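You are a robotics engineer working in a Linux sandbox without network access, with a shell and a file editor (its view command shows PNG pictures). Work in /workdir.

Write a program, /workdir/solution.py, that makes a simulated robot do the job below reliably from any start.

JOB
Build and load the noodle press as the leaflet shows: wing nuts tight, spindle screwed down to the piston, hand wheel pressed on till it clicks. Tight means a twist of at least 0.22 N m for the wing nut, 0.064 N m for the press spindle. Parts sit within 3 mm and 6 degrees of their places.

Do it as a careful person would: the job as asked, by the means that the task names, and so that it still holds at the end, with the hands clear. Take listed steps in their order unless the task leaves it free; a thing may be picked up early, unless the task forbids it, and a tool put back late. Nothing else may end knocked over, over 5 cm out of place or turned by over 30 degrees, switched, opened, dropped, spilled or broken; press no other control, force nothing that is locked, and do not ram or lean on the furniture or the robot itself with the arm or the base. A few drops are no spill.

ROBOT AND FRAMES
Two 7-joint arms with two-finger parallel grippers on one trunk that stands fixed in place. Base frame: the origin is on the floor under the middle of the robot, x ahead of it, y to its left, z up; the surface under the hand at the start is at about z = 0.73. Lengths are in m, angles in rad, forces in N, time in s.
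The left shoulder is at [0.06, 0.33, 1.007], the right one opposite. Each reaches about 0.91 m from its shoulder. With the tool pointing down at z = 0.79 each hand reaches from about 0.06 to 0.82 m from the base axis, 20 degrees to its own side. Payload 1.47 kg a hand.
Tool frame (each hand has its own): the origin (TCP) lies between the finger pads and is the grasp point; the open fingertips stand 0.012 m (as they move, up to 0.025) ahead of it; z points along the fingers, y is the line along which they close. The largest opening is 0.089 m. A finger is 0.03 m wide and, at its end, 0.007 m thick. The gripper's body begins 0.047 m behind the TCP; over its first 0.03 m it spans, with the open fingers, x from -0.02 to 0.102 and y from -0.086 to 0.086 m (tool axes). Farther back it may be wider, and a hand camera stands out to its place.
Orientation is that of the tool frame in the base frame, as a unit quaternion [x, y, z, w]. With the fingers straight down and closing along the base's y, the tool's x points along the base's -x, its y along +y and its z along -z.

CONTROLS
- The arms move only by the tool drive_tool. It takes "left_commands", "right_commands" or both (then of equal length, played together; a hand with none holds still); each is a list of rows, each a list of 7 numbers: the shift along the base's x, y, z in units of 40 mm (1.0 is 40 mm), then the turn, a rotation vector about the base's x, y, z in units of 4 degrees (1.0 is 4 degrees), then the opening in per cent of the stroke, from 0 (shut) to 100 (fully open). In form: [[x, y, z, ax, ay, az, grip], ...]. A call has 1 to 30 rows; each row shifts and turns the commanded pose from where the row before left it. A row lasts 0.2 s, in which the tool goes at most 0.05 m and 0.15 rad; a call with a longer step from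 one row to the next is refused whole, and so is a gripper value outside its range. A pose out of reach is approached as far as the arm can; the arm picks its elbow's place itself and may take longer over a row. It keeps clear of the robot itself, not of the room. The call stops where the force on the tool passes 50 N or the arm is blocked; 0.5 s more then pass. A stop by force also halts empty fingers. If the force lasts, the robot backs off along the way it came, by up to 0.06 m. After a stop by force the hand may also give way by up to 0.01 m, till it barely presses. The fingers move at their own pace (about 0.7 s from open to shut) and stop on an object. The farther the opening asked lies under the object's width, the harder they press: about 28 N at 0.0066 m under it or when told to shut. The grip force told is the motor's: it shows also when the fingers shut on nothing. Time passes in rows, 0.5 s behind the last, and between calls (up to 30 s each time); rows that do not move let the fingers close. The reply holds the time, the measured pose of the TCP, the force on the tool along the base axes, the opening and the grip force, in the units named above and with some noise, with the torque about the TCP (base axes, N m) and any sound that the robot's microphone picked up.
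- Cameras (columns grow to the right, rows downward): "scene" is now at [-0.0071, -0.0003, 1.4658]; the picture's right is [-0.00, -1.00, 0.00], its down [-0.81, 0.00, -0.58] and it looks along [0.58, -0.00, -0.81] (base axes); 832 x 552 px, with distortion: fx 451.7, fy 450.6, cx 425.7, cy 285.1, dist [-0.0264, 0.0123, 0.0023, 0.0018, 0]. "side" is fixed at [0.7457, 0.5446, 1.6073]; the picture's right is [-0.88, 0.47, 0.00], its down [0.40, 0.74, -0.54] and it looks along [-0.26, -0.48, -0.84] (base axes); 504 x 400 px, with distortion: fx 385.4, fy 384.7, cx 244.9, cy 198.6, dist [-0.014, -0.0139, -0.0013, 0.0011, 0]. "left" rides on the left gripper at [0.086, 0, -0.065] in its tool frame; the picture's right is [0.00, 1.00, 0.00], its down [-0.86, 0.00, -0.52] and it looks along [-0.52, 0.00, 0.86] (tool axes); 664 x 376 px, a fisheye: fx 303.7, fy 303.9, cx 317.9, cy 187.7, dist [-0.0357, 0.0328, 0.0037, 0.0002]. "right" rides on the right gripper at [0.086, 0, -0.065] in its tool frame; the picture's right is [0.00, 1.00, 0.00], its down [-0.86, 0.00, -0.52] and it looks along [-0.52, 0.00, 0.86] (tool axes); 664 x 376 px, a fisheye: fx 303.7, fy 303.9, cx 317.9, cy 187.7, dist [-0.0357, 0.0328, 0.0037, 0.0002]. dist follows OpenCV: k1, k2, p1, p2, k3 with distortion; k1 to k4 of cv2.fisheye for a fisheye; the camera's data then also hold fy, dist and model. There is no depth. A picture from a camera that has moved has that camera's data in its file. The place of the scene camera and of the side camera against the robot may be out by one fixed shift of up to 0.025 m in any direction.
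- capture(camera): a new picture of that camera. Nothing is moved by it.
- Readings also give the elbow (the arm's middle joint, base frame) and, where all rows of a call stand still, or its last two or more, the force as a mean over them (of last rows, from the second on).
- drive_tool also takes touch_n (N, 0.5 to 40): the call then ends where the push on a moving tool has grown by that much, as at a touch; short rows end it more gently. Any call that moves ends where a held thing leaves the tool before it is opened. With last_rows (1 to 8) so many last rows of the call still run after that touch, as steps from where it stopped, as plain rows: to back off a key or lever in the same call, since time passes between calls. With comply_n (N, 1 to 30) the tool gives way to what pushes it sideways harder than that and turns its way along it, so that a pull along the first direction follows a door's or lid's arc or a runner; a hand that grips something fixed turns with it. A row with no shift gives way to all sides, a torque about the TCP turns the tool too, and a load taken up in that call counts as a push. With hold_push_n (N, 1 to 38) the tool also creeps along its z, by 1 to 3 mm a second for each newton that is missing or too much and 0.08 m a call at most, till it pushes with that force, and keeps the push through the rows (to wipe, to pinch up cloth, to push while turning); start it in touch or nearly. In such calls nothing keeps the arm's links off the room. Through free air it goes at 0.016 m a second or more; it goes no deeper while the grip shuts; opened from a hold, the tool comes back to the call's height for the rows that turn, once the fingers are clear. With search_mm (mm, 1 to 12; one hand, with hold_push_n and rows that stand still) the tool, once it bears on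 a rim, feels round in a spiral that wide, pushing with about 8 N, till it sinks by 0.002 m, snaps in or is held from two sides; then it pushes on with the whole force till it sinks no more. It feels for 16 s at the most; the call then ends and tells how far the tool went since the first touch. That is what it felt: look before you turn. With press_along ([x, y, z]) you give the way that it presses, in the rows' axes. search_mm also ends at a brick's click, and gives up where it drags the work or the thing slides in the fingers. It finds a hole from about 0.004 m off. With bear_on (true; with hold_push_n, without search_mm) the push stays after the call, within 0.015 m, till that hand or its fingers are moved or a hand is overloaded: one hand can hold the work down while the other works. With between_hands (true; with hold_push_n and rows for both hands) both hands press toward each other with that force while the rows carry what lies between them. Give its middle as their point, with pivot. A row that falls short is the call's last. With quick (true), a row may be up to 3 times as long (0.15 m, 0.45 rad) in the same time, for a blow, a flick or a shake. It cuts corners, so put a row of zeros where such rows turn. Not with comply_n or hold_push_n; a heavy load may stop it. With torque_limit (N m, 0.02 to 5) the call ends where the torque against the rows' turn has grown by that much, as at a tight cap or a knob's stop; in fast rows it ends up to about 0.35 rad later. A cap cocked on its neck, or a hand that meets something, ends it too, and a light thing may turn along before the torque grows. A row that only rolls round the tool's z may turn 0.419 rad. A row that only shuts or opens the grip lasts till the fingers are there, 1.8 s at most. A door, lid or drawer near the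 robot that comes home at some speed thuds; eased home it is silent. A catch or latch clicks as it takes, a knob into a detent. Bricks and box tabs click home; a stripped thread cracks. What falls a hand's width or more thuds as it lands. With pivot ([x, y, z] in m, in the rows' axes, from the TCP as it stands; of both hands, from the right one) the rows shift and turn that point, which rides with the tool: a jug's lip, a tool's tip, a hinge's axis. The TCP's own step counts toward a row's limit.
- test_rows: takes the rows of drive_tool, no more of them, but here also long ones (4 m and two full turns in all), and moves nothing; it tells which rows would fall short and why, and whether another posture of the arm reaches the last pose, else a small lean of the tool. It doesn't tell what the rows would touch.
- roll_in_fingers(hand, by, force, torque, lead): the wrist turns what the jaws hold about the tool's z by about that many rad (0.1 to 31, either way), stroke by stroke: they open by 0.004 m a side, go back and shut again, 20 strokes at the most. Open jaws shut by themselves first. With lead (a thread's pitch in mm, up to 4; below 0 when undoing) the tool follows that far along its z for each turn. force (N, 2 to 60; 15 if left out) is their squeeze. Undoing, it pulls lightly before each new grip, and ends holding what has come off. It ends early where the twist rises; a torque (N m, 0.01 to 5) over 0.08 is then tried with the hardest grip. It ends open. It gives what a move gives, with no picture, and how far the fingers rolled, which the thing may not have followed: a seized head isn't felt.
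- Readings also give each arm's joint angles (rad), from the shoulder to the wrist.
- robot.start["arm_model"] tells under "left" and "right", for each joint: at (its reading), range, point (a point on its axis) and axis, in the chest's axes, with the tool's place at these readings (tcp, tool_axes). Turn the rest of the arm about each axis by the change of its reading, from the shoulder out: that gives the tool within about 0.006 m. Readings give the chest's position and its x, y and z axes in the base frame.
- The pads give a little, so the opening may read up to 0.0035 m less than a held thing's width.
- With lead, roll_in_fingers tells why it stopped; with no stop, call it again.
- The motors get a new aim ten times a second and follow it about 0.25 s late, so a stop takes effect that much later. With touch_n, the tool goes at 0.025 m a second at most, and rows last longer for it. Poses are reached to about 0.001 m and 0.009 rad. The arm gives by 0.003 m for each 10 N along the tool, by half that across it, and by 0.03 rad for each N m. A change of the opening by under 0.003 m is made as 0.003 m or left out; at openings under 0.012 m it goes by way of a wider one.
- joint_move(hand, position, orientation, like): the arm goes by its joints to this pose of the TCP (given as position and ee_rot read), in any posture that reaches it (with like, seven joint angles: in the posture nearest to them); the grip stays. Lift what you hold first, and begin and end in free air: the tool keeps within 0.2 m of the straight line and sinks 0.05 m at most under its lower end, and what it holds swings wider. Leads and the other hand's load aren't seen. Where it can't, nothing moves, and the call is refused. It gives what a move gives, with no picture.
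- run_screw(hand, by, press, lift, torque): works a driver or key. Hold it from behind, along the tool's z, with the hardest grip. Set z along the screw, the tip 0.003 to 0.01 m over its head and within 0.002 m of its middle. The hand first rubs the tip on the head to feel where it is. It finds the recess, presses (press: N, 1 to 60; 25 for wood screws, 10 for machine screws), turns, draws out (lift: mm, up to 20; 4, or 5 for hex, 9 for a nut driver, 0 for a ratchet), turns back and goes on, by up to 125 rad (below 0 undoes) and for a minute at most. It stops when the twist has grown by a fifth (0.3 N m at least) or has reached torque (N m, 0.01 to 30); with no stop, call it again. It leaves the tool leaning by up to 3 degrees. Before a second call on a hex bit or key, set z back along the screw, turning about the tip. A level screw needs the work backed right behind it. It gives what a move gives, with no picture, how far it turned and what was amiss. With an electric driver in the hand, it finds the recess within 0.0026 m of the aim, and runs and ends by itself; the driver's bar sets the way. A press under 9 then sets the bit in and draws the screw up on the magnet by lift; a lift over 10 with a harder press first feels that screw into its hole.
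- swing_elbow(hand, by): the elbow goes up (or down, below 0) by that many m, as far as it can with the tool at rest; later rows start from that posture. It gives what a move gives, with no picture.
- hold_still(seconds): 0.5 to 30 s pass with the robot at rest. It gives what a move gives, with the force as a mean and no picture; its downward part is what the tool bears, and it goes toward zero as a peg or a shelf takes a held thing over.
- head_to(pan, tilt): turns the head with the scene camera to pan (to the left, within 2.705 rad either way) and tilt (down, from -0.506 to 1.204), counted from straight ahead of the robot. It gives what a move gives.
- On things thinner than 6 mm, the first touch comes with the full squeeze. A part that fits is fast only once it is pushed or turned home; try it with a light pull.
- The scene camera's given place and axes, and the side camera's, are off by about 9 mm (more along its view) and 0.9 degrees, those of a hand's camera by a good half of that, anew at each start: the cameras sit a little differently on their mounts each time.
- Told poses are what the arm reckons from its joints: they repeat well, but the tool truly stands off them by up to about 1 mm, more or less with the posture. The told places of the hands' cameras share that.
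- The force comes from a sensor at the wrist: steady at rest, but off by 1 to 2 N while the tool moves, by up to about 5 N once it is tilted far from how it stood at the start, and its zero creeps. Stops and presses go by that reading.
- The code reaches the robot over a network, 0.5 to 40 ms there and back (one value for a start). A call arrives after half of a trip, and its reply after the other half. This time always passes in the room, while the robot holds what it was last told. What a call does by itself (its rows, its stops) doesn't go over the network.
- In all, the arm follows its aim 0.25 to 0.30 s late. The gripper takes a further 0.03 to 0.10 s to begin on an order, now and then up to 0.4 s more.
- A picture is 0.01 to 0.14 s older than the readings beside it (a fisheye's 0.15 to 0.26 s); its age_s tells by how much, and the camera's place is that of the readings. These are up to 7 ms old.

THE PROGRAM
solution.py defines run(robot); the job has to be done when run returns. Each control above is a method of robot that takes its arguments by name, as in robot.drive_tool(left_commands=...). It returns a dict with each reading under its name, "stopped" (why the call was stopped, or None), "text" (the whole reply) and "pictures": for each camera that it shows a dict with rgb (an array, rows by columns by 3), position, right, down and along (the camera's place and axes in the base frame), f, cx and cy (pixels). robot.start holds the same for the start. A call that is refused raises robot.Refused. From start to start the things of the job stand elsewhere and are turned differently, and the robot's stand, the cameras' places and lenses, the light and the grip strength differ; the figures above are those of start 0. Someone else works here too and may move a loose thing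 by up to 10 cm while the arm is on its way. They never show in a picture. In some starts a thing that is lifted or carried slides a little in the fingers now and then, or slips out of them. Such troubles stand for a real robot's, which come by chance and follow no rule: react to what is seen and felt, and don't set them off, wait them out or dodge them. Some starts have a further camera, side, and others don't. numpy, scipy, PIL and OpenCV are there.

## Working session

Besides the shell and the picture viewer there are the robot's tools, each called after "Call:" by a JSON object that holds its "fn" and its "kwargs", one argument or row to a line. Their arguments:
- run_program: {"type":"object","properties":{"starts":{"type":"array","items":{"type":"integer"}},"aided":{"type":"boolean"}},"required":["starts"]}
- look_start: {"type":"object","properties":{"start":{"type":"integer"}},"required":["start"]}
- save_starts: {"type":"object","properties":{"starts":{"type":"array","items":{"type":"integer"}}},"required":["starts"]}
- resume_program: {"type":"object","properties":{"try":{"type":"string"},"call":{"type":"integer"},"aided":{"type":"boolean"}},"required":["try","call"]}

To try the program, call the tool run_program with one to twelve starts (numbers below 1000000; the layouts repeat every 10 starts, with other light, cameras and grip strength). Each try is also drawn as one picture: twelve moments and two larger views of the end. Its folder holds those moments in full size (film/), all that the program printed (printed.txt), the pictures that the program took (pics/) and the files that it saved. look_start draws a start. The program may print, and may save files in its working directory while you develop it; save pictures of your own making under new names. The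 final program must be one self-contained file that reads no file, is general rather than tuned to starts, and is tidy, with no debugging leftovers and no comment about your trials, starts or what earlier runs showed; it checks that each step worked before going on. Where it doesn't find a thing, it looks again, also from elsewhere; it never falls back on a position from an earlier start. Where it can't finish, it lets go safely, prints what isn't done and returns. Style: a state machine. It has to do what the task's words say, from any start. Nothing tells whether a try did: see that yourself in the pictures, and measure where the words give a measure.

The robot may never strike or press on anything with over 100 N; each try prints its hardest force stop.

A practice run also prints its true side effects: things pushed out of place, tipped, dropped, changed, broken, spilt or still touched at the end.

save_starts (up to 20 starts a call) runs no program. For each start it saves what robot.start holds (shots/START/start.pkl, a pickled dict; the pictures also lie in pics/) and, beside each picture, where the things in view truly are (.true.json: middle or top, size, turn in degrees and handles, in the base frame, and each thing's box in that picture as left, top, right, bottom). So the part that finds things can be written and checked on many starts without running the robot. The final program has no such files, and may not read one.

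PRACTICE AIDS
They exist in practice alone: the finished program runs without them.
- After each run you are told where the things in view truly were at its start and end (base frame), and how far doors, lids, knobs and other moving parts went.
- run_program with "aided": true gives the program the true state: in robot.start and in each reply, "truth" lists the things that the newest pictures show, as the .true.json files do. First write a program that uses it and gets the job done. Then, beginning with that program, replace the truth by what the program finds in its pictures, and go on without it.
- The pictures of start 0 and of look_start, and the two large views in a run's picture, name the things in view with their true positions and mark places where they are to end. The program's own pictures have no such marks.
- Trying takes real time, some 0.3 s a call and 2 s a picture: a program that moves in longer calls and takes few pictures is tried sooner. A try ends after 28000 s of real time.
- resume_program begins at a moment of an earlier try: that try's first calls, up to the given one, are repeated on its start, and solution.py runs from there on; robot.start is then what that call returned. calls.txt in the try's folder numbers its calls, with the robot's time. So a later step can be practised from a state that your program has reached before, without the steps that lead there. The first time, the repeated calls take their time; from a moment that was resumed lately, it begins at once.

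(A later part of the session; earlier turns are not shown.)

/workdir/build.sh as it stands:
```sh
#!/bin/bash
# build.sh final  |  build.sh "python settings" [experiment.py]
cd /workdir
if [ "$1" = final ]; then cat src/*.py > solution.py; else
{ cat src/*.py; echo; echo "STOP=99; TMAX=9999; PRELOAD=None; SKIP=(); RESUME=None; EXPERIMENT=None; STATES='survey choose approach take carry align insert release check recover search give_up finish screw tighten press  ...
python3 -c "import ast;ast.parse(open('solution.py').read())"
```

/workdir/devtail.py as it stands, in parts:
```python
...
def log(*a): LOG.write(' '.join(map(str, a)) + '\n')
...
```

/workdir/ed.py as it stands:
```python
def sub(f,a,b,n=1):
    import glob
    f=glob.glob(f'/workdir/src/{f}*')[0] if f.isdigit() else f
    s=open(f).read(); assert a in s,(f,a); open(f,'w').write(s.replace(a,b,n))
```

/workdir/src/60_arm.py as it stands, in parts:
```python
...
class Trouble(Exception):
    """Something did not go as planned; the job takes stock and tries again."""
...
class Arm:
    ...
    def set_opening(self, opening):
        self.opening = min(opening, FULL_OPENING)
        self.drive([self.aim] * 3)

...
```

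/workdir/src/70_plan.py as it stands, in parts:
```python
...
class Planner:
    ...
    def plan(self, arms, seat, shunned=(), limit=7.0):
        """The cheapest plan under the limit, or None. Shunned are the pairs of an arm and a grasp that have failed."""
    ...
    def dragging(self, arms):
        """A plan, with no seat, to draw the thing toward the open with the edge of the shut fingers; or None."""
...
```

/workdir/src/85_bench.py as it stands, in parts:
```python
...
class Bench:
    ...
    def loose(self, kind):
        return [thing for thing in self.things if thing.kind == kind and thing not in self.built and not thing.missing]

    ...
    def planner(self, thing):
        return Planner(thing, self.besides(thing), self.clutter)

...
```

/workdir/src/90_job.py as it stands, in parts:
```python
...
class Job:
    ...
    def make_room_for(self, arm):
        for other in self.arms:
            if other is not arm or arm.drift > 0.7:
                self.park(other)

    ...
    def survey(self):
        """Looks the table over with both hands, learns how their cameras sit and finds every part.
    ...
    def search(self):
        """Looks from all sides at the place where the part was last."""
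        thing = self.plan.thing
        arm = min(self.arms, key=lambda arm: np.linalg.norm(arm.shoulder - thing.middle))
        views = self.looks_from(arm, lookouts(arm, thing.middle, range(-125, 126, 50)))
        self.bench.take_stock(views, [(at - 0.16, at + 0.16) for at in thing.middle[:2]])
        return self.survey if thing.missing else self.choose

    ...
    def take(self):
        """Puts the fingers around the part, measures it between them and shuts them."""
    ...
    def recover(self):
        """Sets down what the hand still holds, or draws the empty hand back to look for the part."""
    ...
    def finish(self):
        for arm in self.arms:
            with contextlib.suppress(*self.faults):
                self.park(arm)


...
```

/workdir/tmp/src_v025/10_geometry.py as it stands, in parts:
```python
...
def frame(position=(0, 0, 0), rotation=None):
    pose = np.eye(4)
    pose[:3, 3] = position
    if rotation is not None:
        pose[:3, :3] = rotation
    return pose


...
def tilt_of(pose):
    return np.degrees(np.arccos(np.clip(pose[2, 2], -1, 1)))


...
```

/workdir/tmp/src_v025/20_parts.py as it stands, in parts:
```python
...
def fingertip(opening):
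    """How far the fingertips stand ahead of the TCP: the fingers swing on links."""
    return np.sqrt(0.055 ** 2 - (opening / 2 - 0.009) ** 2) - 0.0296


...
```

```bash
cd /workdir && cat > /tmp/e1.py <<'E'
from ed import sub
sub('70', "frame((0, 0.005 * np.sign(roll), -fingertip(0)))", "frame((0, -0.005 * np.sign(roll), -fingertip(0)))")
E
PYTHONPATH=$PYTHONPATH:/workdir python3 /tmp/e1.py; cat fz6.py; cat drop.py; cat devtail.py
```

```text
exec(open('/workdir/drop.py').read().split("\nif __name__")[0])
_route=route; np.set_printoptions(precision=3,suppress=True,linewidth=200); N=[0]
def route(arm,goal,room,lowest):
    try: return _route(arm,goal,room,lowest)
    except Trouble:
        N[0]+=1
        if N[0]>1: raise
        start=arm.aim; builtins.print(J.now,'start',start[:3,3],start[:3,2],room(start),'goal',goal[:3,3],goal[:3,2],goal[:3,0],room(goal),ground_room(goal[None],arm.opening),J.bench.obstacles().forearm_room(arm,goal),J.bench.obstacles().room(goal[None],arm.opening),J.plan.cost,J.plan.take.cost)
        for height in np.arange(lowest,1.1,0.07):
            ends = [arm.drawn_in(shifted(end, (height - end[2, 3]) * UP)) if height > end[2, 3] else end for end in (start, goal)]
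            rise, across, descent = line(start, ends[0], 0.03), [ends[0], *arm.sweep(*ends)], [ends[1], *line(ends[1], goal, 0.03)]
            builtins.print(round(height,3),np.array([room(start, *rise), room(*across), room(*descent)]),np.array([J.bench.obstacles().forearm_room(arm,p) for p in descent]).min())
        raise
for s in sys.argv[1:]: N[0]=0; trial(int(s),[])
# drop.py first last [kinds] : one part dropped at random at its step; can the step be done?
import os; os.environ['P']='0'
exec(open('/workdir/fuzz.py').read().split("if __name__")[0])
def snap(B): return dict(things=[(t.kind,t.pose.copy()) for t in B.things],clutter=B.clutter,placed=[B.things.index(t) for t in B.built])
def stages(k):
    f=f'tmp/stages_{k}.pkl'
    if not os.path.exists(f):
        setup(k); S={}; state=J.choose
        while state:
            if state==J.choose: S.setdefault(len(J.bench.built),snap(J.bench))
            n=len(J.bench.built); state=state()
            if len(J.bench.built)>n: S[len(J.bench.built)]=snap(J.bench)
        pickle.dump(S,open(f,'wb'))
    return pickle.load(open(f,'rb'))
ST=leaflet_steps()
RESTS={'short pillar':[0,90,90],'long pillar':[90],'barrel':[0,90,90],'dough':[0,90,90],'piston':[0,90],'sieve':[0,0,90,180],'wing nut':[0,125,180],'wheel':[0,180],'bridge':[0,0,180],'bowl':[0],'yoke':[0],'seal':[0],'spindle':[80]}
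def trial(seed,kinds):
    global G
    G=np.random.default_rng(seed); n=int(G.choice([i for i,s in enumerate(ST) if not kinds or s.kind in kinds])); k=seed%10; d=stages(k)[n]; setup(k); G=np.random.default_rng(seed+1); B=J.bench
    B.things=[Thing(a,b.copy()) for a,b in d['things']]; B.built=[B.things[i] for i in d['placed']]
    seat=B.seat(J.step); t=min(B.loose(J.step.kind),key=lambda t:gap(t.pose,seat.poses[0]))
    tilt=G.choice(RESTS.get(t.kind,[0,0,180]))
    for _ in range(999):
        c=(t.middle+G.random()*(seat.poses[0,:3,3]-t.middle))[:2]+0.04*G.standard_normal(2)
        m=replace(t,pose=standing(*c,TABLE,G.uniform(0,360) if t.kind not in('yoke','bridge') else yaw_of(t.pose)+G.uniform(-60,60))@resting(t.shape,tilt,90*(tilt==125)))
        if free_at(m,B.besides(t),0.003): t.pose=m.pose; break
    s0=snap(B); t0=time.time(); state=J.choose; moves=0
    while state and len(B.built)==n and not any(m.endswith('no grasp reaches the part') for m in MSG):
        try: moves+=state==J.approach; state=state()
        except Trouble as e: MSG.append(str(e)); J.tries+=1; state=J.recover if J.tries<16 else None
    ok=len(B.built)>n
    if not ok or HITS: pickle.dump(snap(B) if not ok else s0,open(f'tmp/stuck_{seed}.pkl','wb'))
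    builtins.print(seed,'OK ' if ok else 'BAD',t.kind,tilt,'moves',moves,'cpu',round(time.time()-t0),[m[:40] for m in MSG[:3]] or '',HITS or '',flush=True)
if __name__=='__main__':
    for seed in (range(int(sys.argv[1]),int(sys.argv[2])) if sys.argv[1]!='-' else map(int,sys.argv[2].split(','))): trial(seed,sys.argv[3:])


# ================= DEV
import pickle, time, traceback, os
np.set_printoptions(precision=2, suppress=True, linewidth=200)
cv2.setNumThreads(1)
import ctypes
    for _f in ('scipy_openblas_set_num_threads64_', 'scipy_openblas_set_num_threads', 'openblas_set_num_threads'):
        if hasattr(ctypes.CDLL(_l), _f): getattr(ctypes.CDLL(_l), _f)(1)
LOG = open('log.txt', 'w', buffering=1)
def log(*a): LOG.write(' '.join(map(str, a)) + '\n')
class Proxy:
    def __init__(s, r, n=0): s.r = r; s.n = n; s.start = dict(r.start, pictures=pickle.load(open('/workdir/shots/0/start.pkl', 'rb'))['pictures']) if RESUME else r.start; s.Refused = r.Refused; s.t = r.start['time']; s.truth = None
    def __getattr__(s, name):
        if name.startswith('__'): raise AttributeError(name)
        f = getattr(s.r, name)
        def call(**k):
            s.n += 1
            try: r = f(**k)
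            except s.Refused as e: log(f'  #{s.n} {name} REFUSED', e); raise
            h = k.get('hand') or ('left' if 'left_commands' in k else 'right')
            if name == 'capture': log(f'  #{s.n} capture'); s.truth = r.get('truth')
            elif name == 'test_rows': log(f'  #{s.n} test', r['text'][:300].replace('\n', ' '))
            else:
                s.t = r['time']
                extra = [l for l in r['text'].split('\n') if not l.startswith(('left_', 'right_', 'time', 'chest', 'head', 'stopped')) and 'joints allow' not in l]
                o = {a: b for a, b in k.items() if not a.endswith('commands')}
                log(f"  #{s.n} t{r['time']:.0f} {'' if name == 'drive_tool' else name} {h[0]} n{len(k.get(h + '_commands', []))} {o or ''}", r[h + '_position'], 'F', r.get(h + '_mean force', r[h + '_contact_force']), 'T', r[h + '_torque'], 'w', r[h + '_width'], r[h + '_finger_force'], 'q', np.degrees(np.array(r[h + '_joint angles'])[[0, 1, 2, 4, 6]]).round().astype(int), (r['stopped'] or '')[:70], *extra)
            return r
        return call
LOOKS = []
TN = {'noodle press base':'base','noodle bowl':'bowl','bamboo sieve':'sieve','ring yoke':'yoke','press bridge':'bridge','red seal':'seal','brass barrel':'barrel','rice dough':'dough','wooden piston':'piston'}
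_look = Arm.look
def look(self):
    v = _look(self); v.n = self.robot.n; T = self.robot.truth
    LOOKS.append(dict(n=v.n, arm=self.name, tool=v.tool, opening=v.opening, mount=self.mount, state=getattr(JOB, 'now', ''), kind=JOB.plan and JOB.plan.thing.kind, held=None if JOB.held is None else JOB.held.copy(), things=[(t.kind, t.pose.copy()) for t in JOB.bench.things], truth=T))
    if T and JOB.plan and JOB.now not in ('search', 'survey', 'approach'):
        th = JOB.plan.thing if JOB.held is None else JOB.in_hand
        ds = [(np.array(t['centre']) - th.middle) * 1e3 for t in (T['things'] if isinstance(T, dict) else T) if TN.get(t['name'], t['name']) == th.kind and 'centre' in t]
        if ds: log('    truth-belief', min(ds, key=np.linalg.norm).round(1))
    return v
Arm.look = look
_fitted = fitted
def fitted(thing, views, known, reach, freedoms=None, least_colour=0.0):
    r = _fitted(thing, views, known, reach, freedoms, least_colour)
    if JOB.now not in ('survey', 'search') or (JOB.plan and thing is JOB.plan.thing): log(f'    fit {thing.kind} {r.score:.2f} d', (r.pose[:3, 3] - thing.pose[:3, 3]) * 1e3, 'rot', Rotation.from_matrix(r.pose[:3, :3] @ thing.pose[:3, :3].T).as_rotvec(degrees=True), 'at', r.pose[:3, 3].round(4).tolist())
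    return r
_sight_hold = Job.sight_hold
def sight_hold(self, view, held, reach):
    r = _sight_hold(self, view, held, reach)
    log(f'    inhand {r.kind} {reach} {r.score:.2f} d', (r.pose[:3, 3] - held[:3, 3]) * 1e3, 'rot', Rotation.from_matrix(r.pose[:3, :3] @ held[:3, :3].T).as_rotvec(degrees=True))
    return r
Job.sight_hold = sight_hold
def desc(arm, t):
    p = arm.posture(t); return f"sw{np.degrees(np.linalg.norm(p[3:6])):.0f} r{np.degrees(p[6]):.0f} s{arm.stretch(t):.3f} b{arm.bend(t):.2f}"
def snapshot(job):
    B = job.bench
    return dict(things=[(t.kind, t.pose) for t in B.things], clutter=B.clutter, placed=[B.things.index(t) for t in B.built], fastened=job.fastened, mounts=[a.mount for a in job.arms], woods=[a.wood for a in job.arms], aims=[a.aim for a in job.arms], openings=[a.opening for a in job.arms], n=job.robot.n)
def restore(job, d):
    B = job.bench; B.things = [Thing(k, p) for k, p in d['things']]; B.clutter = d['clutter']; B.built = [B.things[i] for i in d.get('placed', [])]
    job.fastened = d.get('fastened', False); job.robot.n = d.get('n', 0)
    for a, m in zip(job.arms, d['mounts']): a.mount = m
    for a, m in zip(job.arms, d.get('woods', [])): a.wood = m
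    for a, aim, o in zip(job.arms, d.get('aims', []), d.get('openings', [])): a.aim, a.opening = aim, o
SNAPS = []
def wrap(name):
    f = getattr(Job, name)
    def g(self):
        self.now = name; t0 = time.process_time(); n0 = self.robot.n; done = len(self.bench.built)
        if name == 'choose':
            SNAPS.append(snapshot(self)); save()
            if done >= STOP or self.robot.t - self.robot.start['time'] > TMAX: return self.finish
        log(f'{name} [{done}] {self.step.kind} #{self.robot.n}')
        try: r = f(self)
        except Trouble as e: log('  TROUBLE', e); raise
        if name == 'choose' and self.plan:
            p = self.plan; G = p.grasp.pose; tip = carry(G, (0, 0, fingertip(p.grasp.width))); z = G[:3, 2]
            log(f"  PLAN {p.thing.kind} {'D' if not p.seat else 'F' if p.seat.final else 'P' if p.seat.on_press else 'S'} {p.arm.name} cost {p.cost:.1f} ({p.grasp.cost:.1f} {p.take.cost:.1f} {p.leave.cost:.1f}) w {p.grasp.width} lean {np.degrees(np.arctan2(-z[0],-z[2])):.0f}/{np.degrees(np.arcsin(z[1])):.0f} tip {(tip*1e3).round()} drop {p.leave.drop} | {desc(p.arm,p.take.part@G)} | {desc(p.arm,p.leave.part@G)} cpu {time.process_time()-t0:.1f}")
        if name in ('insert', 'screw', 'tighten'):
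            d = (self.in_hand.pose - self.plan.leave.part)[:3, 3] * 1e3
            log(f'    height {self.plan.thing.kind}{"" if name == "insert" else " " + name} {d[2]:.1f} drop {self.plan.leave.drop*1e3} off', d[:2], 'calls', self.robot.n - n0, 'offset', np.array(self.bench.offset(self.in_hand, self.step)) * (1e3, 1e3, 1))
        if name in ('survey', 'search'): log('  found', [(t.kind, 'MISSING' if t.missing else '', t.middle.round(3).tolist(), round(tilt_of(t.pose))) for t in self.bench.things if name == 'survey' or t.missing or t is self.plan.thing], f'cpu {time.process_time()-t0:.1f}')
        return r
    g.__name__ = name
    setattr(Job, name, g)
for _n in STATES:
    if hasattr(Job, _n): wrap(_n)
def save(): pickle.dump(dict(snaps=SNAPS, looks=LOOKS), open('dev.pkl', 'wb'))
def which(robot):
    import glob
    P = {int(f.split('/')[-2]): pickle.load(open(f, 'rb'))['pictures']['scene']['position'] for f in glob.glob('/workdir/shots/*/start.pkl')}
    return min(P, key=lambda k: np.abs(np.subtract(P[k], robot.start['pictures']['scene']['position'])).sum())
def print(*a): log('PRINT', *a)
def run(robot):
    import builtins
    log(os.getcwd())
    global JOB
    JOB = job = Job(Proxy(robot)); job.now = ''
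    try:
        state = None
        if PRELOAD:
            job.k = which(robot); restore(job, pickle.load(open(f'/workdir/tmp/pre_{job.k}.pkl', 'rb'))); state = job.choose
        job.steps = [s for s in job.steps if s.kind not in SKIP]
        if RESUME:
            ds = [d for f in RESUME for d in pickle.load(open(f'/workdir/runs/{f}/dev.pkl', 'rb'))['snaps']]
            d = min(ds, key=lambda d: sum(np.abs(a.pose - aim).sum() for a, aim in zip(job.arms, d['aims'])))
            restore(job, d); state = job.choose
        EXPERIMENT(job, state) if EXPERIMENT else job.run(state)
    except Exception:
        traceback.print_exc(file=LOG); builtins.print(traceback.format_exc()[-600:])
    save(); builtins.print('done', len(job.bench.built), 't', job.robot.t, 'cpu', round(time.process_time()), 'MB', __import__('resource').getrusage(0).ru_maxrss // 1024)
```

```bash
cd /workdir && cat src/00_head.py src/10_geometry.py src/20_parts.py
```

```text
"""Builds and loads the noodle press as its leaflet shows."""

import contextlib
import functools
import itertools
from dataclasses import dataclass, field, replace

import cv2
import numpy as np
from scipy.optimize import least_squares
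from scipy.spatial import cKDTree
from scipy.spatial.transform import Rotation

# ---------------------------------------------------------------- geometry

UP = np.array([0.0, 0.0, 1.0])
SKIN_STEP = 0.004
EDGE_STEP = 0.003
GRAZE = 0.0003
RANDOM = np.random.default_rng(0)


def frame(position=(0, 0, 0), rotation=None):
    pose = np.eye(4)
    pose[:3, 3] = position
    if rotation is not None:
        pose[:3, :3] = rotation
    return pose


def turn(axes, *degrees):
    return frame(rotation=Rotation.from_euler(axes, np.squeeze(degrees), degrees=True).as_matrix())


def standing(x, y, z, yaw=0.0):
    return frame((x, y, z)) @ turn("z", yaw)


def carry(pose, points):
    return np.asarray(points) @ pose[:3, :3].T + pose[:3, 3]


def shifted(pose, shift):
    return frame(shift) @ pose


def twisted(pose, twist):
    """The pose shifted by twist[:3] and turned about its own origin by twist[3:]."""
    return frame(pose[:3, 3] + twist[:3], Rotation.from_rotvec(twist[3:]).as_matrix() @ pose[:3, :3])


def yaw_of(pose):
    """Heading of the x axis in degrees, taken from the y axis so that a lean does not disturb it."""
    return np.degrees(np.arctan2(-pose[0, 1], pose[1, 1]))


def tilt_of(pose):
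    return np.degrees(np.arccos(np.clip(pose[2, 2], -1, 1)))


def gap(a, b):
    return float(np.linalg.norm(a[:3, 3] - b[:3, 3]))


def wrapped(degrees, period=360.0):
    return (degrees + period / 2) % period - period / 2


def spaced(low, high, step):
    return np.linspace(low, high, max(2, int(np.ceil(abs(high - low) / step)) + 1))


def grid(*axes):
    return np.stack(np.meshgrid(*axes, indexing="ij"), -1).reshape(-1, len(axes))


def noise(*size):
    return RANDOM.standard_normal(size)


def segment(a, b):
    """Points inside the line from a to b, each with the line's direction."""
    a, b = np.asarray(a, float), np.asarray(b, float)
    length = np.linalg.norm(b - a)
    count = max(1, int(length / EDGE_STEP))
    along = (np.arange(count)[:, None] + 0.5) / count
    return np.hstack([a + along * (b - a), np.tile((b - a) / length, (count, 1))])


class Tube:
    """An upright cylinder with an optional bore."""

    def __init__(self, colour, outer, inner, low, high, x=0.0, y=0.0, drawn=True):
        self.colour, self.outer, self.inner, self.low, self.high = colour, outer, inner, low, high
        self.centre, self.drawn = np.array([x, y, 0.0]), drawn

    def circle(self, radius, z, step):
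        count = max(16, int(2 * np.pi * radius / step))
        angle = np.arange(count) * 2 * np.pi / count
        cos, sin = np.cos(angle), np.sin(angle)
        return np.column_stack([self.centre[0] + radius * cos, self.centre[1] + radius * sin, z + 0 * cos,
                                -sin, cos, 0 * cos])

    def edges(self):
        radii = [self.outer, self.inner] if self.inner else [self.outer]
        return np.vstack([self.circle(r, z, EDGE_STEP) for r in radii for z in (self.low, self.high)])

    def patches(self):
        """Small convex pieces that make up the solid, each by its corners."""
        rims = np.stack([self.circle(r, z, np.inf)[:, :3] for r in (self.outer, self.inner) for z in (self.low, self.high)], 1)
        return np.hstack([rims, np.roll(rims, 1, 0)])

    def outline(self, eye):
        away = eye[:2] - self.centre[:2]
        distance = np.linalg.norm(away)
        if distance < 1.5 * self.outer:
            return []
        angles = np.arctan2(away[1], away[0]) + np.arccos(self.outer / distance) * np.array([-1, 1])
        feet = [self.centre + self.outer * np.array([np.cos(a), np.sin(a), 0]) for a in angles]
        return [segment(foot + self.low * UP, foot + self.high * UP) for foot in feet]

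    def skin(self):
        walls = [(r, z) for r in (self.outer, self.inner) if r for z in spaced(self.low, self.high, SKIN_STEP)]
        ends = [(r, z) for r in spaced(self.inner, self.outer, SKIN_STEP) for z in (self.low, self.high)]
        return np.vstack([self.circle(r, z, SKIN_STEP)[:, :3] for r, z in sorted(set(walls + ends))])

    def distance(self, points):
        """How far the points are at least outside the solid; below zero inside it."""
        radius = np.linalg.norm(points[:, :2] - self.centre[:2], axis=1)
        bore = self.inner - radius if self.inner else radius - self.outer
        return np.max([radius - self.outer, bore, self.low - points[:, 2], points[:, 2] - self.high], 0)

    def blocks(self, start, ray):
        start = start - self.centre
        a = (ray[:, :2] ** 2).sum(1) + 1e-12
        b = (start[:, :2] * ray[:, :2]).sum(1)
        c = (start[:, :2] ** 2).sum(1)

        def within(radius):
            root = np.sqrt(np.maximum(b * b - a * (c - radius * radius), 0))
            return (-b - root) / a, (-b + root) / a

        ends = (np.array([[self.low + GRAZE], [self.high - GRAZE]]) - start[:, 2]) / (ray[:, 2] + 1e-12)
        enter, leave = within(self.outer - GRAZE)
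        enter = np.maximum(np.maximum(enter, ends.min(0)), 0)
        leave = np.minimum(np.minimum(leave, ends.max(0)), 1)
        if not self.inner:
            return leave > enter
        bore_in, bore_out = within(self.inner + GRAZE)
        return (leave > enter) & ((enter < bore_in) | (leave > bore_out))


class Prism:
    """A convex outline in the x-z plane, drawn out along y."""

    def __init__(self, colour, corners, y_low, y_high, drawn=True):
        self.colour, self.drawn = colour, drawn
        self.sides = (min(y_low, y_high), max(y_low, y_high))
        self.corners = np.array(corners, float)
        self.spans = list(zip(self.corners, np.roll(self.corners, -1, 0)))
        planes = [[0, -1, 0, self.sides[0]], [0, 1, 0, -self.sides[1]]]
        for a, b in self.spans:
            normal = np.array([b[1] - a[1], a[0] - b[0]]) / np.linalg.norm(b - a)
            normal *= np.sign(normal @ (a - self.corners.mean(0)))
            planes.append([normal[0], 0, normal[1], -normal @ a])
        self.planes = np.array(planes)
        self.vertices = np.array([(x, y, z) for x, z in corners for y in self.sides])

    def edges(self):
        lines = [segment((a[0], y, a[1]), (b[0], y, b[1])) for a, b in self.spans for y in self.sides]
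        return np.vstack(lines + [segment((x, self.sides[0], z), (x, self.sides[1], z)) for x, z in self.corners])

    def patches(self):
        return self.edges()[None, :, :3]

    def outline(self, eye):
        return []

    def skin(self):
        low, high = self.corners.min(0), self.corners.max(0)
        ends = grid(spaced(low[0], high[0], SKIN_STEP), self.sides, spaced(low[1], high[1], SKIN_STEP))
        rim = np.vstack([a + spaced(0, 1, SKIN_STEP / np.linalg.norm(b - a))[1:, None] * (b - a) for a, b in self.spans])
        walls = [np.insert(rim, 1, y, axis=1) for y in spaced(*self.sides, SKIN_STEP)[1:-1]]
        return np.vstack([ends[self.distance(ends) < 1e-6], *walls])

    def distance(self, points):
        return (self.planes[:, :3] @ points.T + self.planes[:, 3:]).max(0)

    def blocks(self, start, ray):
        speed = ray @ self.planes[:, :3].T + 1e-12
        cross = -(start @ self.planes[:, :3].T + self.planes[:, 3] + GRAZE) / speed
        return np.where(speed > 0, cross, 1).min(1) > np.where(speed < 0, cross, 0).max(1)


def box(colour, xs, ys, zs, drawn=True):
    return Prism(colour, [(xs[0], zs[0]), (xs[1], zs[0]), (xs[1], zs[1]), (xs[0], zs[1])], *ys, drawn)


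class Shape:
    """A rigid union of solids, with the edges that a camera can see on it and points all over its surface."""

    def __init__(self, *solids):
        self.solids = solids
        skins = [solid.skin() for solid in solids]
        skins = [skin[~self.buried(skin, solid, -1e-4)] for solid, skin in zip(solids, skins)]
        self.skin = np.vstack(skins)
        self.colours = np.concatenate([[solid.colour] * len(skin) for solid, skin in zip(solids, skins)])
        self.low, self.high = self.skin.min(0), self.skin.max(0)
        self.middle = (self.low + self.high) / 2
        self.radius = np.linalg.norm(self.skin - self.middle, axis=1).max()
        self.round = all(isinstance(solid, Tube) for solid in solids)

    def fixed_edges(self):
        return np.vstack([self.exposed(solid, solid.edges()) for solid in self.solids if solid.drawn])

    def halo(self):
        """Points in the air close around the shape."""
        points = grid(*[spaced(low - 0.007, high + 0.007, 0.003) for low, high in zip(self.low, self.high)])
        return points[self.holds(points, 0.007) & ~self.holds(points, 0.003)]

    def buried(self, points, own, margin):
        return np.any([np.zeros(len(points), bool)] + [s.distance(points) < margin for s in self.solids if s is not own], 0)

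    def exposed(self, solid, edges):
        return edges[~self.buried(edges[:, :3], solid, 1e-4)]

    def edges(self, eye):
        outlines = [self.exposed(s, line) for s in self.solids if s.drawn for line in s.outline(eye)]
        return np.vstack([self.fixed_edges, *outlines])

    def holds(self, points, margin=0.0):
        return self.buried(points, None, margin)

    def hides(self, pose, points, eye):
        """Which of the points this shape, standing at the pose, hides from the eye."""
        rays = eye - points
        to_middle = carry(pose, self.middle) - points
        along = np.clip((to_middle * rays).sum(1) / (rays * rays).sum(1), 0, 1)
        near = np.linalg.norm(to_middle - along[:, None] * rays, axis=1) < self.radius
        if near.any():
            start, ray = carry(np.linalg.inv(pose), points[near]), rays[near] @ pose[:3, :3]
            near[near] = np.any([solid.blocks(start, ray) for solid in self.solids], 0)
        return near


# ---------------------------------------------------------------- the parts and the hand

TABLE = 0.730
PLATE = 0.014
RING_TOP = PLATE + 0.004
ROD_X, ROD_Y, ROD_TOP = 0.095, 0.013, 0.176
DIE_X, DIE_Y = 0.0885, -0.0315
EYE = 0.012
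RIB = 0.024
SIDES = (-1, 1)


def die(colour):
    return Shape(Tube(colour, 0.026, 0.0213, 0.012, 0.024), Tube(colour, 0.0205, 0.017, 0, 0.0119),
                 Tube(colour, 0.017, 0, 0, 0.004, drawn=False))


def cross_piece(outer, inner, height):
    """The yoke or the bridge: a middle ring with a bar and an eye on either side."""
    bars = [box("steel", (side * (outer - 0.004), side * 0.086), (-0.0105, 0.0105), (0, EYE)) for side in SIDES]
    eyes = [Tube("steel", 0.0147, 0.005, 0, EYE, x=side * ROD_X) for side in SIDES]
    return Shape(Tube("steel", outer, inner, 0, height), *bars, *eyes)


def wing(side):
    corners = [(0.008, 0.001), (0.020, 0.009), (0.021, 0.0215), (0.012, 0.0215), (0.008, 0.010)]
    return Prism("brass", [(side * x, z) for x, z in corners], -0.002, 0.002)


SHAPES = {
    "base": Shape(Tube("green", 0.0425, 0.0395, PLATE, RING_TOP - 0.001, y=ROD_Y),
                  box("green", (-0.125, 0.125), (-0.065, 0.065), (0, PLATE - 0.002)),
                  box("green", (-0.123, 0.123), (-0.063, 0.063), (0.001, PLATE), drawn=False),
                  *[Tube("green", 0.0252, 0.022, PLATE, RING_TOP, side * DIE_X, DIE_Y) for side in SIDES],
                  *[Tube("chrome", 0.004, 0, PLATE, ROD_TOP, side * ROD_X, ROD_Y) for side in SIDES]),
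    "rod": Shape(Tube("chrome", 0.004, 0, PLATE, ROD_TOP)),
    "stand": Shape(Tube("beech", 0.018, 0.0067, 0.012, 0.041, x=0.045),
                   box("beech", (-0.085, 0.085), (-0.035, 0.035), (0, 0.012)),
                   box("beech", (-0.046, -0.034), (-0.028, 0.028), (0.012, RIB))),
    "bowl": Shape(Tube("blue", 0.045, 0.042, 0.026, 0.029), Tube("white", 0.043, 0.040, 0.016, 0.0259, drawn=False),
                  Tube("white", 0.040, 0.037, 0.003, 0.016, drawn=False), Tube("white", 0.037, 0, 0, 0.003, drawn=False)),
    "sieve": Shape(Tube("bamboo", 0.0295, 0.0265, 0, 0.038), Tube("bamboo", 0.0264, 0, 0.001, 0.003, drawn=False)),
    "short pillar": Shape(Tube("walnut", 0.0123, 0.005, 0, 0.050)),
    "long pillar": Shape(Tube("walnut", 0.0123, 0.005, 0, 0.070)),
    "yoke": cross_piece(0.0293, 0.0217, EYE),
    "bridge": cross_piece(0.016, 0.0065, 0.020),
    "brass die": die("brass"),
    "copper die": die("copper"),
    "black die": die("black"),
    "seal": Shape(Tube("red", 0.020, 0.017, 0, 0.004)),
    "barrel": Shape(Tube("brass", 0.020, 0.0173, 0, 0.050)),
    "dough": Shape(Tube("white", 0.016, 0, 0.003, 0.045), Tube("white", 0.013, 0, 0, 0.048)),
    "piston": Shape(Tube("walnut", 0.0165, 0, 0, 0.024)),
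    "wing nut": Shape(Tube("brass", 0.009, 0.0043, 0, 0.010), wing(-1), wing(1)),
    "spindle": Shape(Tube("chrome", 0.014, 0, 0.0521, 0.064), Tube("chrome", 0.005, 0, 0, 0.016),
                     Tube("chrome", 0.006, 0, 0.016, 0.052), Tube("chrome", 0.0048, 0, 0.0641, 0.075)),
    "wheel": Shape(Tube("red", 0.0288, 0.022, 0.002, 0.0118), Tube("red", 0.0268, 0.024, 0.012, 0.014),
                   Tube("red", 0.011, 0.006, 0, 0.014), Tube("red", 0.0218, 0.0112, 0.001, 0.008, drawn=False)),
    "leaflet": Shape(Prism("white", [(0, 0), (0.165, 0), (0.165, 0.286)], -0.212, 0.212)),
}

# Brightness, red over green and green over blue of each material, as logarithms against the table's: middle and spread.
TINTS = {
    "table": ((-0.2, 0.01, 0.02), (0.5, 0.05, 0.09)),
    "side table": ((-0.3, -0.40, -0.10), (0.5, 0.10, 0.10)),
    "brass": ((-0.70, 0.15, 0.65), (0.6, 0.12, 0.28)),
    "copper": ((-0.90, 0.52, 0.23), (0.6, 0.18, 0.20)),
    "black": ((-1.20, -0.10, -0.26), (0.6, 0.08, 0.12)),
    "steel": ((-0.25, -0.10, -0.24), (0.6, 0.05, 0.08)),
    "chrome": ((-0.35, -0.08, -0.17), (0.6, 0.05, 0.09)),
    "white": ((0.00, -0.07, -0.17), (0.4, 0.04, 0.06)),
    "blue": ((-0.30, -0.11, -0.33), (0.5, 0.06, 0.12)),
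    "walnut": ((-0.65, 0.24, 0.13), (0.5, 0.08, 0.12)),
    "red": ((-0.85, 0.75, -0.08), (0.5, 0.30, 0.18)),
    "bamboo": ((-0.70, 0.08, 0.16), (0.4, 0.05, 0.10)),
    "beech": ((-0.30, 0.14, 0.10), (0.4, 0.07, 0.10)),
    "green": ((-0.90, -0.32, -0.14), (0.5, 0.08, 0.10)),
}


def likeness(tint, colour):
    middle, spread = TINTS[colour]
    return np.exp((tint - np.float32(middle)) ** 2 @ (-0.5 / np.float32(spread) ** 2))


@dataclass(eq=False)
class Thing:
    kind: str
    pose: np.ndarray
    score: float = 0.0
    missing: bool = False

    @property
    def shape(self):
        return SHAPES[self.kind]

    @property
    def middle(self):
        return carry(self.pose, self.shape.middle)

    @property
    def skin(self):
        return carry(self.pose, self.shape.skin)

    def holds(self, points, margin=0.0):
        return self.shape.holds(carry(np.linalg.inv(self.pose), points), margin)


FULL_OPENING = 0.089
FINGERS = [4, 5, 8, 9]
PAD_SETBACK = 0.0015


def fingertip(opening):
    """How far the fingertips stand ahead of the TCP: the fingers swing on links."""
    return np.sqrt(0.055 ** 2 - (opening / 2 - 0.009) ** 2) - 0.0296


@functools.cache
def hand_shape(opening_mm):
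    half, tip = opening_mm / 2000, fingertip(opening_mm / 1000)
    knuckle = np.interp(half, (0, 0.0155, 0.029, 0.0445), (0.055, 0.068, 0.077, 0.087))
    solids = [Prism("dark", [(-0.022, -0.047), (0.022, -0.047), (0.038, -0.14), (0.038, -0.17), (-0.038, -0.17),
                             (-0.038, -0.14)], -0.053, 0.053),
              box("dark", (-0.058, -0.028), (-0.018, 0.018), (-0.135, -0.087)),
              Prism("dark", [(0.076, -0.076), (0.098, -0.063), (0.113, -0.088), (0.091, -0.101)], -0.014, 0.014),
              Prism("dark", [(0.036, -0.116), (0.082, -0.089), (0.088, -0.098), (0.038, -0.129)], -0.006, 0.006)]
    for side in SIDES:
        solids += [box("dark", (-0.015, 0.015), (side * half, side * (half + 0.007)), (tip - 0.008, tip)),
                   box("dark", (-0.016, 0.016), (side * half, side * (half + 0.013)), (tip - 0.045, tip - 0.008)),
                   box("dark", (-0.015, 0.015), (side * half, side * (half + 0.026)), (tip - 0.066, tip - 0.042)),
                   box("dark", (-0.009, 0.009), (side * (half + 0.02), side * knuckle), (tip - 0.092, tip - 0.056))]
    return Shape(*solids)


@functools.cache
def finger_shape(opening_mm):
    return Shape(*hand_shape(opening_mm).solids[4:])
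```

```bash
cd /workdir && export OMP_NUM_THREADS=1 OPENBLAS_NUM_THREADS=1 && ./build.sh final && timeout 400 python3 fz6.py 1064 2>&1 | tail -20; cat fuzz.py | head -80
```

```text
approach start [ 0.3 -0.5  1.1] [-0. -0. -1.] 0.025 goal [ 0.566 -0.204  0.794] [ 0.864 -0.063 -0.5  ] [ 0.499 -0.036  0.866] 0.0019384111207106352 [[0.039 0.057]] 0.016733240406991604 [[0.021 0.009]] 4.5860587227725595 3.0049001847717687
0.855 [ 0.025 -0.005 -0.005] 0.016733240406991604
0.925 [ 0.025  0.024 -0.005] 0.016733240406991604
0.995 [ 0.025  0.025 -0.005] 0.016733240406991604
1.065 [ 0.025  0.025 -0.005] 0.016733240406991604
1064 BAD wing nut 180 moves 6 cpu 81 ['there is no free way for the hand', 'there is no free way for the hand', 'there is no free way for the hand'] 
# fuzz.py seeds... : random layouts and troubles against the kinematic stand-in, with a collision monitor
src=open('/workdir/mock.py').read().split("for i in map(int")[0]
exec(src)
import collections,builtins
G=None; TRUE={}; P=float(__import__('os').environ.get('P',0.07))
def free_at(t,others,margin):
    s=t.skin[::5]
    if not(0.26<s[:,0].min() and s[:,0].max()<0.93 and -0.44<s[:,1].min() and s[:,1].max()<0.5): return False
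    pts=np.vstack([o.skin[::3] for o in others]+[J.bench.clutter[::5]])
    return cKDTree(pts[:,:2]).query(s[:,:2])[0].min()>margin and not any(o.holds(s).any() for o in others)
def displace(t,margin,lying=False,centre=None,far=0.1):
    for _ in range(200):
        c=(t.middle if centre is None else centre)[:2]+far*np.sqrt(G.random())*np.array([np.cos(a:=G.uniform(0,7)),np.sin(a)])
        if t.kind=='spindle': r=resting(t.shape,SPINDLE_AT_REST,0)
        elif lying and t.kind in('short pillar','long pillar','barrel','dough','piston','sieve'): r=resting(t.shape,90,0)
        elif lying and t.kind=='wing nut': r=resting(t.shape,G.choice([90,180]),0)
        elif lying and 'die' in t.kind: r=resting(t.shape,G.choice([0,77,180]),0)
        else: r=resting(t.shape,0,0)
        yaw=G.uniform(0,360) if t.shape.round or t.kind=='wing nut' or lying else yaw_of(t.pose)+G.uniform(-15,15)
        n=replace(t,pose=standing(*c,TABLE,yaw)@r)
        if free_at(n,J.bench.besides(t),margin): return n.pose
    return None
def take_stock(B,views,area):
    for t in B.things:
        if t in TRUE: t.pose=TRUE.pop(t)
        elif J.plan and t is J.plan.thing and t not in B.built and J.plan.seat and not J.plan.seat.on_press:
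            tilt=tilt_of(t.pose); c=t.middle
            if t.kind!='spindle' and 1<tilt<40: t.pose=upright(t,TABLE)
            else: t.pose=shifted(t.pose,(TABLE-t.skin[:,2].min())*UP)
        t.missing=False
Bench.take_stock=take_stock
def survey(s): s.now='survey'; take_stock(s.bench,0,0); return s.choose
Job.survey=survey
def inject(name):
    f=getattr(Job,name)
    def g(s):
        t=s.plan.thing
        if name=='take' and G.random()<P and not s.mounted(t) and t.pose[2,3]<TABLE+0.03:
            p=displace(t,0.012)
            if p is not None: TRUE[t]=p; raise Trouble('moved')
        if name=='align' and G.random()<P:
            p=displace(t,0.004,G.random()<0.7,s.in_hand.middle,0.15)
            if p is not None: TRUE[t]=p; F.lost=True; raise Trouble('slipped')
        if name=='insert' and G.random()<P/2 and s.plan.seat.on_press and not s.plan.grasp.by_wall: raise Trouble('no entry')
        if name=='take': F.lost=False
        return f(s)
    setattr(Job,name,g)
for n in('take','align','insert'): inject(n)
class Watched(Fake):
    lost=False
    def drive_tool(s,left_commands=None,right_commands=None,**o):
        h='left' if left_commands else 'right'; arm=J.arms[h=='right']; p=s.p[h]; w0=s.r[h+'_width']; ps=[]
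        r=Fake.drive_tool(s,left_commands,right_commands,**o)
        if s.lost: r[h+'_width']=(left_commands or right_commands)[-1][6]*0.00089; r[h+'_finger_force']=0
        for row in left_commands or right_commands: p=twisted(p,np.r_[np.array(row[:3])*.04,np.radians(np.array(row[3:6])*4)]); ps.append(p)
        if 'torque_limit' in o or J.now in('press','wipe','tighten'): return r
        ps=np.array(ps[::-2]); mine=J.plan and J.plan.thing; holding=J.held is not None and J.plan.arm is arm
        touchy=holding or J.now in('take','release','screw','recover','drag')
        for t in J.bench.things:
            if (t is mine and touchy) or np.linalg.norm(ps[:,:3,3]-t.middle,axis=1).min()>t.shape.radius+0.22: continue
            if J.now in('insert','loosen') and J.plan.grasp.by_wall and t.kind=='brass die': continue
            O=Obstacles(t.skin); rm=O.room(ps,max(w0,r[h+'_width']) if np.abs(ps[0]-ps[-1]).max()<1e-6 else r[h+'_width'],0.01).min()
            if rm<(-0.003 if J.now in('insert','release','drag') or (J.now,J.step.kind)==('take','seal') else 0.0005): HITS[J.now,J.step.kind,'hand',t.kind]=min(round(float(rm)*1e3,1),HITS.get((J.now,J.step.kind,'hand',t.kind),9))
            if holding and J.now=='carry' and s.carrying:
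                rm=O.distances(mine.shape,ps@J.held,0.01).min()
                if rm<0.002: HITS[J.now,J.step.kind,'load',t.kind]=min(round(float(rm)*1e3,1),HITS.get((J.now,J.step.kind,'load',t.kind),9))
        return r
_travel=Job.travel
def travel(s,arm,goal):
    F.carrying=True
    try: _travel(s,arm,goal)
    finally: F.carrying=False
Job.travel=travel
MSG=[]
def print(*a,**k): MSG.append(' '.join(map(str,a)))
def setup(seed):
    global F,J,G,HITS
    G=np.random.default_rng(seed); TRUE.clear(); MSG.clear(); HITS={}
    F=Watched(); F.carrying=False; J=Job(F); J.now=''; d=pickle.load(open(f'tmp/pre_{seed%10}.pkl','rb')); B=J.bench; B.things=[Thing(k,p) for k,p in d['things']]; B.clutter=d['clutter']
    if seed>=10:
```

```bash
cd /workdir && export OMP_NUM_THREADS=1 OPENBLAS_NUM_THREADS=1 && cat > /tmp/e1.py <<'E'
from ed import sub
sub('90', """        self.make_room_for(arm)
        arm.opening, self.views = plan.take.opening, []
""", """        self.make_room_for(arm)
        arm.set_opening(min(arm.opening, plan.take.opening))
        arm.opening, self.views = plan.take.opening, []
""")
sub('90', """                for base in self.bench.loose("base"):
                    base.missing = "passed its limit" in str(trouble)
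""", """                if "passed its limit" in str(trouble):
                    self.bench.doubt_press()
""")
sub('85', """    def move_press(self, pose):
""", """    def doubt_press(self):
        \"\"\"After a knock the press may stand elsewhere, so it has to be found anew.\"\"\"
        for base in self.loose("base"):
            base.missing = True

    def move_press(self, pose):
""")
sub('85', """            base.missing = True
            raise Trouble("the press is not where it was")""", """            self.doubt_press()
            raise Trouble("the press is not where it was")""")
E
PYTHONPATH=$PYTHONPATH:/workdir python3 /tmp/e1.py; ./build.sh final; (timeout 500 python3 drop.py - 1064,1124 > /tmp/d1.txt 2>&1 &) ; P=0 timeout 500 python3 fuzz.py 0 1 2 3 4 5 6 7 8 9 2>&1 | tail -12; cat /tmp/d1.txt; cat x_elbow.py
```

```text
0 built 19 sim 1106 cpu 44 events 0  
1 built 19 sim 1128 cpu 52 events 0  
2 built 19 sim 1101 cpu 40 events 0  
3 built 19 sim 1155 cpu 27 events 0  
4 built 19 sim 1080 cpu 35 events 0  
5 built 19 sim 1095 cpu 36 events 0  
6 built 19 sim 1137 cpu 53 events 0  
7 built 19 sim 1166 cpu 34 events 0  
8 built 19 sim 1154 cpu 49 events 0  
9 built 19 sim 1078 cpu 39 events 0  
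1064 OK  wing nut 180 moves 3 cpu 14  
1124 OK  wing nut 125 moves 3 cpu 25  
def EXPERIMENT(job, state):
    d = pickle.load(open('/workdir/runs/021_start38/dev.pkl', 'rb'))
    L = {l['n']: l for l in d['looks']}
    arm, robot = job.arms[0], job.robot
    def show(tag): log('   ', tag, 'q', np.degrees(arm.joints).round(), 'elbow', arm.reply['left_elbow'], 'pos', arm.pose[:3, 3].round(3).tolist())
    def swing():
        r = robot.swing_elbow(hand='left', by=0.4); arm.read(r); show('swung'); log(r['text'][-400:])
    job.park(job.arms[1])
    ns = [n for n in L if L[n]['arm'] == 'left' and 545 < n <= 570]
    log(ns)
    for variant in range(2):
        job.park(arm); show('parked')
        for n in ns:
            goal = shifted(L[n]['tool'], 0.09 * UP * (L[n]['tool'][2, 3] < 0.9))
            if n == ns[-1] and variant == 1: swing()
            try: job.travel(arm, goal)
            except Trouble as e: log('T', e)
            show(n)
        swing()
        for k in range(3):
            try: job.park(arm); show('parked'); break
            except (Trouble, robot.Refused) as e: log('T', e); show('stuck'); swing()
```

```bash
cd /workdir && cat > x_drag.py <<'E'
def EXPERIMENT(job, state):
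    job.survey()
    for kind in ('wing nut', 'piston', 'black die', 'short pillar', 'spindle'):
        thing = job.bench.loose(kind)[0]; before = thing.middle
        job.plan = job.bench.planner(thing).dragging(job.arms)
        if not job.plan: log('PRINT no drag', kind); continue
        want = (job.plan.leave.part - job.plan.take.part)[:3, 3]
        state = job.approach
        try:
            while state not in (job.choose, job.survey): state = state()
        except job.faults as e: log('PRINT trouble', repr(e)); job.recover(); job.search()
        log('PRINT', kind, 'want', want * 1e3, 'got', (thing.middle - before) * 1e3, 'tilt', tilt_of(thing.pose), thing.missing)
    job.finish()
E
./build.sh "" x_drag.py
```

```text
(no output)
```

Call:
{"fn": "run_program", "kwargs": {
  "starts": [1,4]
}}

```text
start 1: the program ran to its end; ended at 374 s after 151 calls; force stops 0; side effects: none; picture: runs/028_start1/film.png
truly, at the start (base frame, m): noodle press base middle [0.568, -0.02, 0.818], turned -90.0 degrees; noodle bowl middle [0.55, 0.2, 0.744], turned -111.0 degrees; bamboo sieve middle [0.313, 0.135, 0.749], turned -74.0 degrees; short pillar middle [0.393, 0.23, 0.755], turned -13.0 degrees; long pillar middle [0.783, 0.345, 0.765], turned 30.0 degrees; short pillar middle [0.447, 0.07, 0.755], turned 80.0 degrees; long pillar middle [0.725, 0.325, 0.765], turned -58.0 degrees; ring yoke middle [0.691, -0.045, 0.736], turned 98.0 degrees; press bridge middle [0.768, -0.02, 0.74], turned -90.0 degrees; brass die middle [0.425, -0.048, 0.742], turned -71.0 degrees; copper die middle [0.585, -0.307, 0.742], turned -142.0 degrees; black die middle [0.415, -0.155, 0.742], turned -141.0 degrees; red seal middle [0.713, -0.258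, 0.756], turned -75.0 degrees; brass barrel middle [0.694, 0.459, 0.755], turned -30.0 degrees; rice dough middle [0.696, 0.115, 0.754], turned 16.0 degrees; wooden piston middle [0.55, 0.334, 0.742], turned 165.0 degrees
truly, at the end (base frame, m): noodle press base middle [0.568, -0.02, 0.818], turned -90.0 degrees; noodle bowl middle [0.55, 0.2, 0.744], turned -111.0 degrees; bamboo sieve middle [0.313, 0.135, 0.749], turned -74.0 degrees; short pillar middle [0.393, 0.23, 0.755], turned -13.0 degrees; long pillar middle [0.783, 0.345, 0.765], turned 30.0 degrees; short pillar middle [0.434, 0.07, 0.755], turned 81.0 degrees; long pillar middle [0.725, 0.325, 0.765], turned -58.0 degrees; ring yoke middle [0.687, -0.048, 0.736], turned 98.0 degrees; press bridge middle [0.768, -0.02, 0.74], turned -90.0 degrees; brass die middle [0.425, -0.048, 0.742], turned -71.0 degrees; copper die middle [0.585, -0.307, 0.742], turned -142.0 degrees; black die middle [0.389, -0.177, 0.742], turned -142.0 degrees; red seal middle [0.713, -0.258, 0.756], turned -75.0 degrees; brass barrel middle [0.694, 0.459, 0.755], turned -30.0 degrees; rice dough middle [0.696, 0.115, 0.754], turned 16.0 degrees; wooden piston middle [0.58, 0.334, 0.742], turned 165.0 degrees
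done 0 t 374.4 cpu 52 MB 259

start 4: the program ran to its end; ended at 389 s after 151 calls; force stops 0; side effects: none; picture: runs/028_start4/film.png
truly, at the start (base frame, m): noodle press base middle [0.463, -0.094, 0.818], turned 178.0 degrees; noodle bowl middle [0.393, 0.25, 0.744], turned 4.0 degrees; bamboo sieve middle [0.59, 0.108, 0.749], turned 97.0 degrees; short pillar middle [0.516, 0.051, 0.755], turned -52.0 degrees; long pillar middle [0.574, 0.331, 0.765], turned -109.0 degrees; short pillar middle [0.723, 0.434, 0.755], turned 152.0 degrees; long pillar middle [0.601, 0.197, 0.765], turned 33.0 degrees; ring yoke middle [0.684, -0.071, 0.736], turned -89.0 degrees; press bridge middle [0.768, -0.02, 0.74], turned -90.0 degrees; brass die middle [0.525, -0.265, 0.742], turned 3.0 degrees; copper die middle [0.384, -0.306, 0.742], turned 78.0 degrees; black die middle [0.466, -0.387, 0.742], turned -120.0 degrees; red seal middle [0.721, -0.245, 0.756], turned -90.0 degrees; brass barrel middle [0.374, 0.104, 0.755], turned -31.0 degrees; rice dough middle [0.83, 0.276, 0.754], turned -128.0 degrees; wooden piston middle [0.626, 0.339, 0.742], turned -13.0 degrees
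truly, at the end (base frame, m): noodle press base middle [0.463, -0.094, 0.818], turned 178.0 degrees; noodle bowl middle [0.393, 0.25, 0.744], turned 4.0 degrees; bamboo sieve middle [0.59, 0.108, 0.749], turned 97.0 degrees; short pillar middle [0.516, 0.051, 0.755], turned -52.0 degrees; long pillar middle [0.574, 0.331, 0.765], turned -109.0 degrees; short pillar middle [0.692, 0.441, 0.742], turned 74.0 degrees; long pillar middle [0.601, 0.197, 0.765], turned 33.0 degrees; ring yoke middle [0.684, -0.071, 0.736], turned -89.0 degrees; press bridge middle [0.768, -0.02, 0.74], turned -90.0 degrees; brass die middle [0.525, -0.265, 0.742], turned 3.0 degrees; copper die middle [0.384, -0.306, 0.742], turned 78.0 degrees; black die middle [0.44, -0.409, 0.742], turned -121.0 degrees; red seal middle [0.721, -0.245, 0.756], turned -90.0 degrees; brass barrel middle [0.374, 0.104, 0.755], turned -31.0 degrees; rice dough middle [0.83, 0.276, 0.754], turned -128.0 degrees; wooden piston middle [0.654, 0.362, 0.742], turned -13.0 degrees
done 0 t 389.3 cpu 66 MB 260
```

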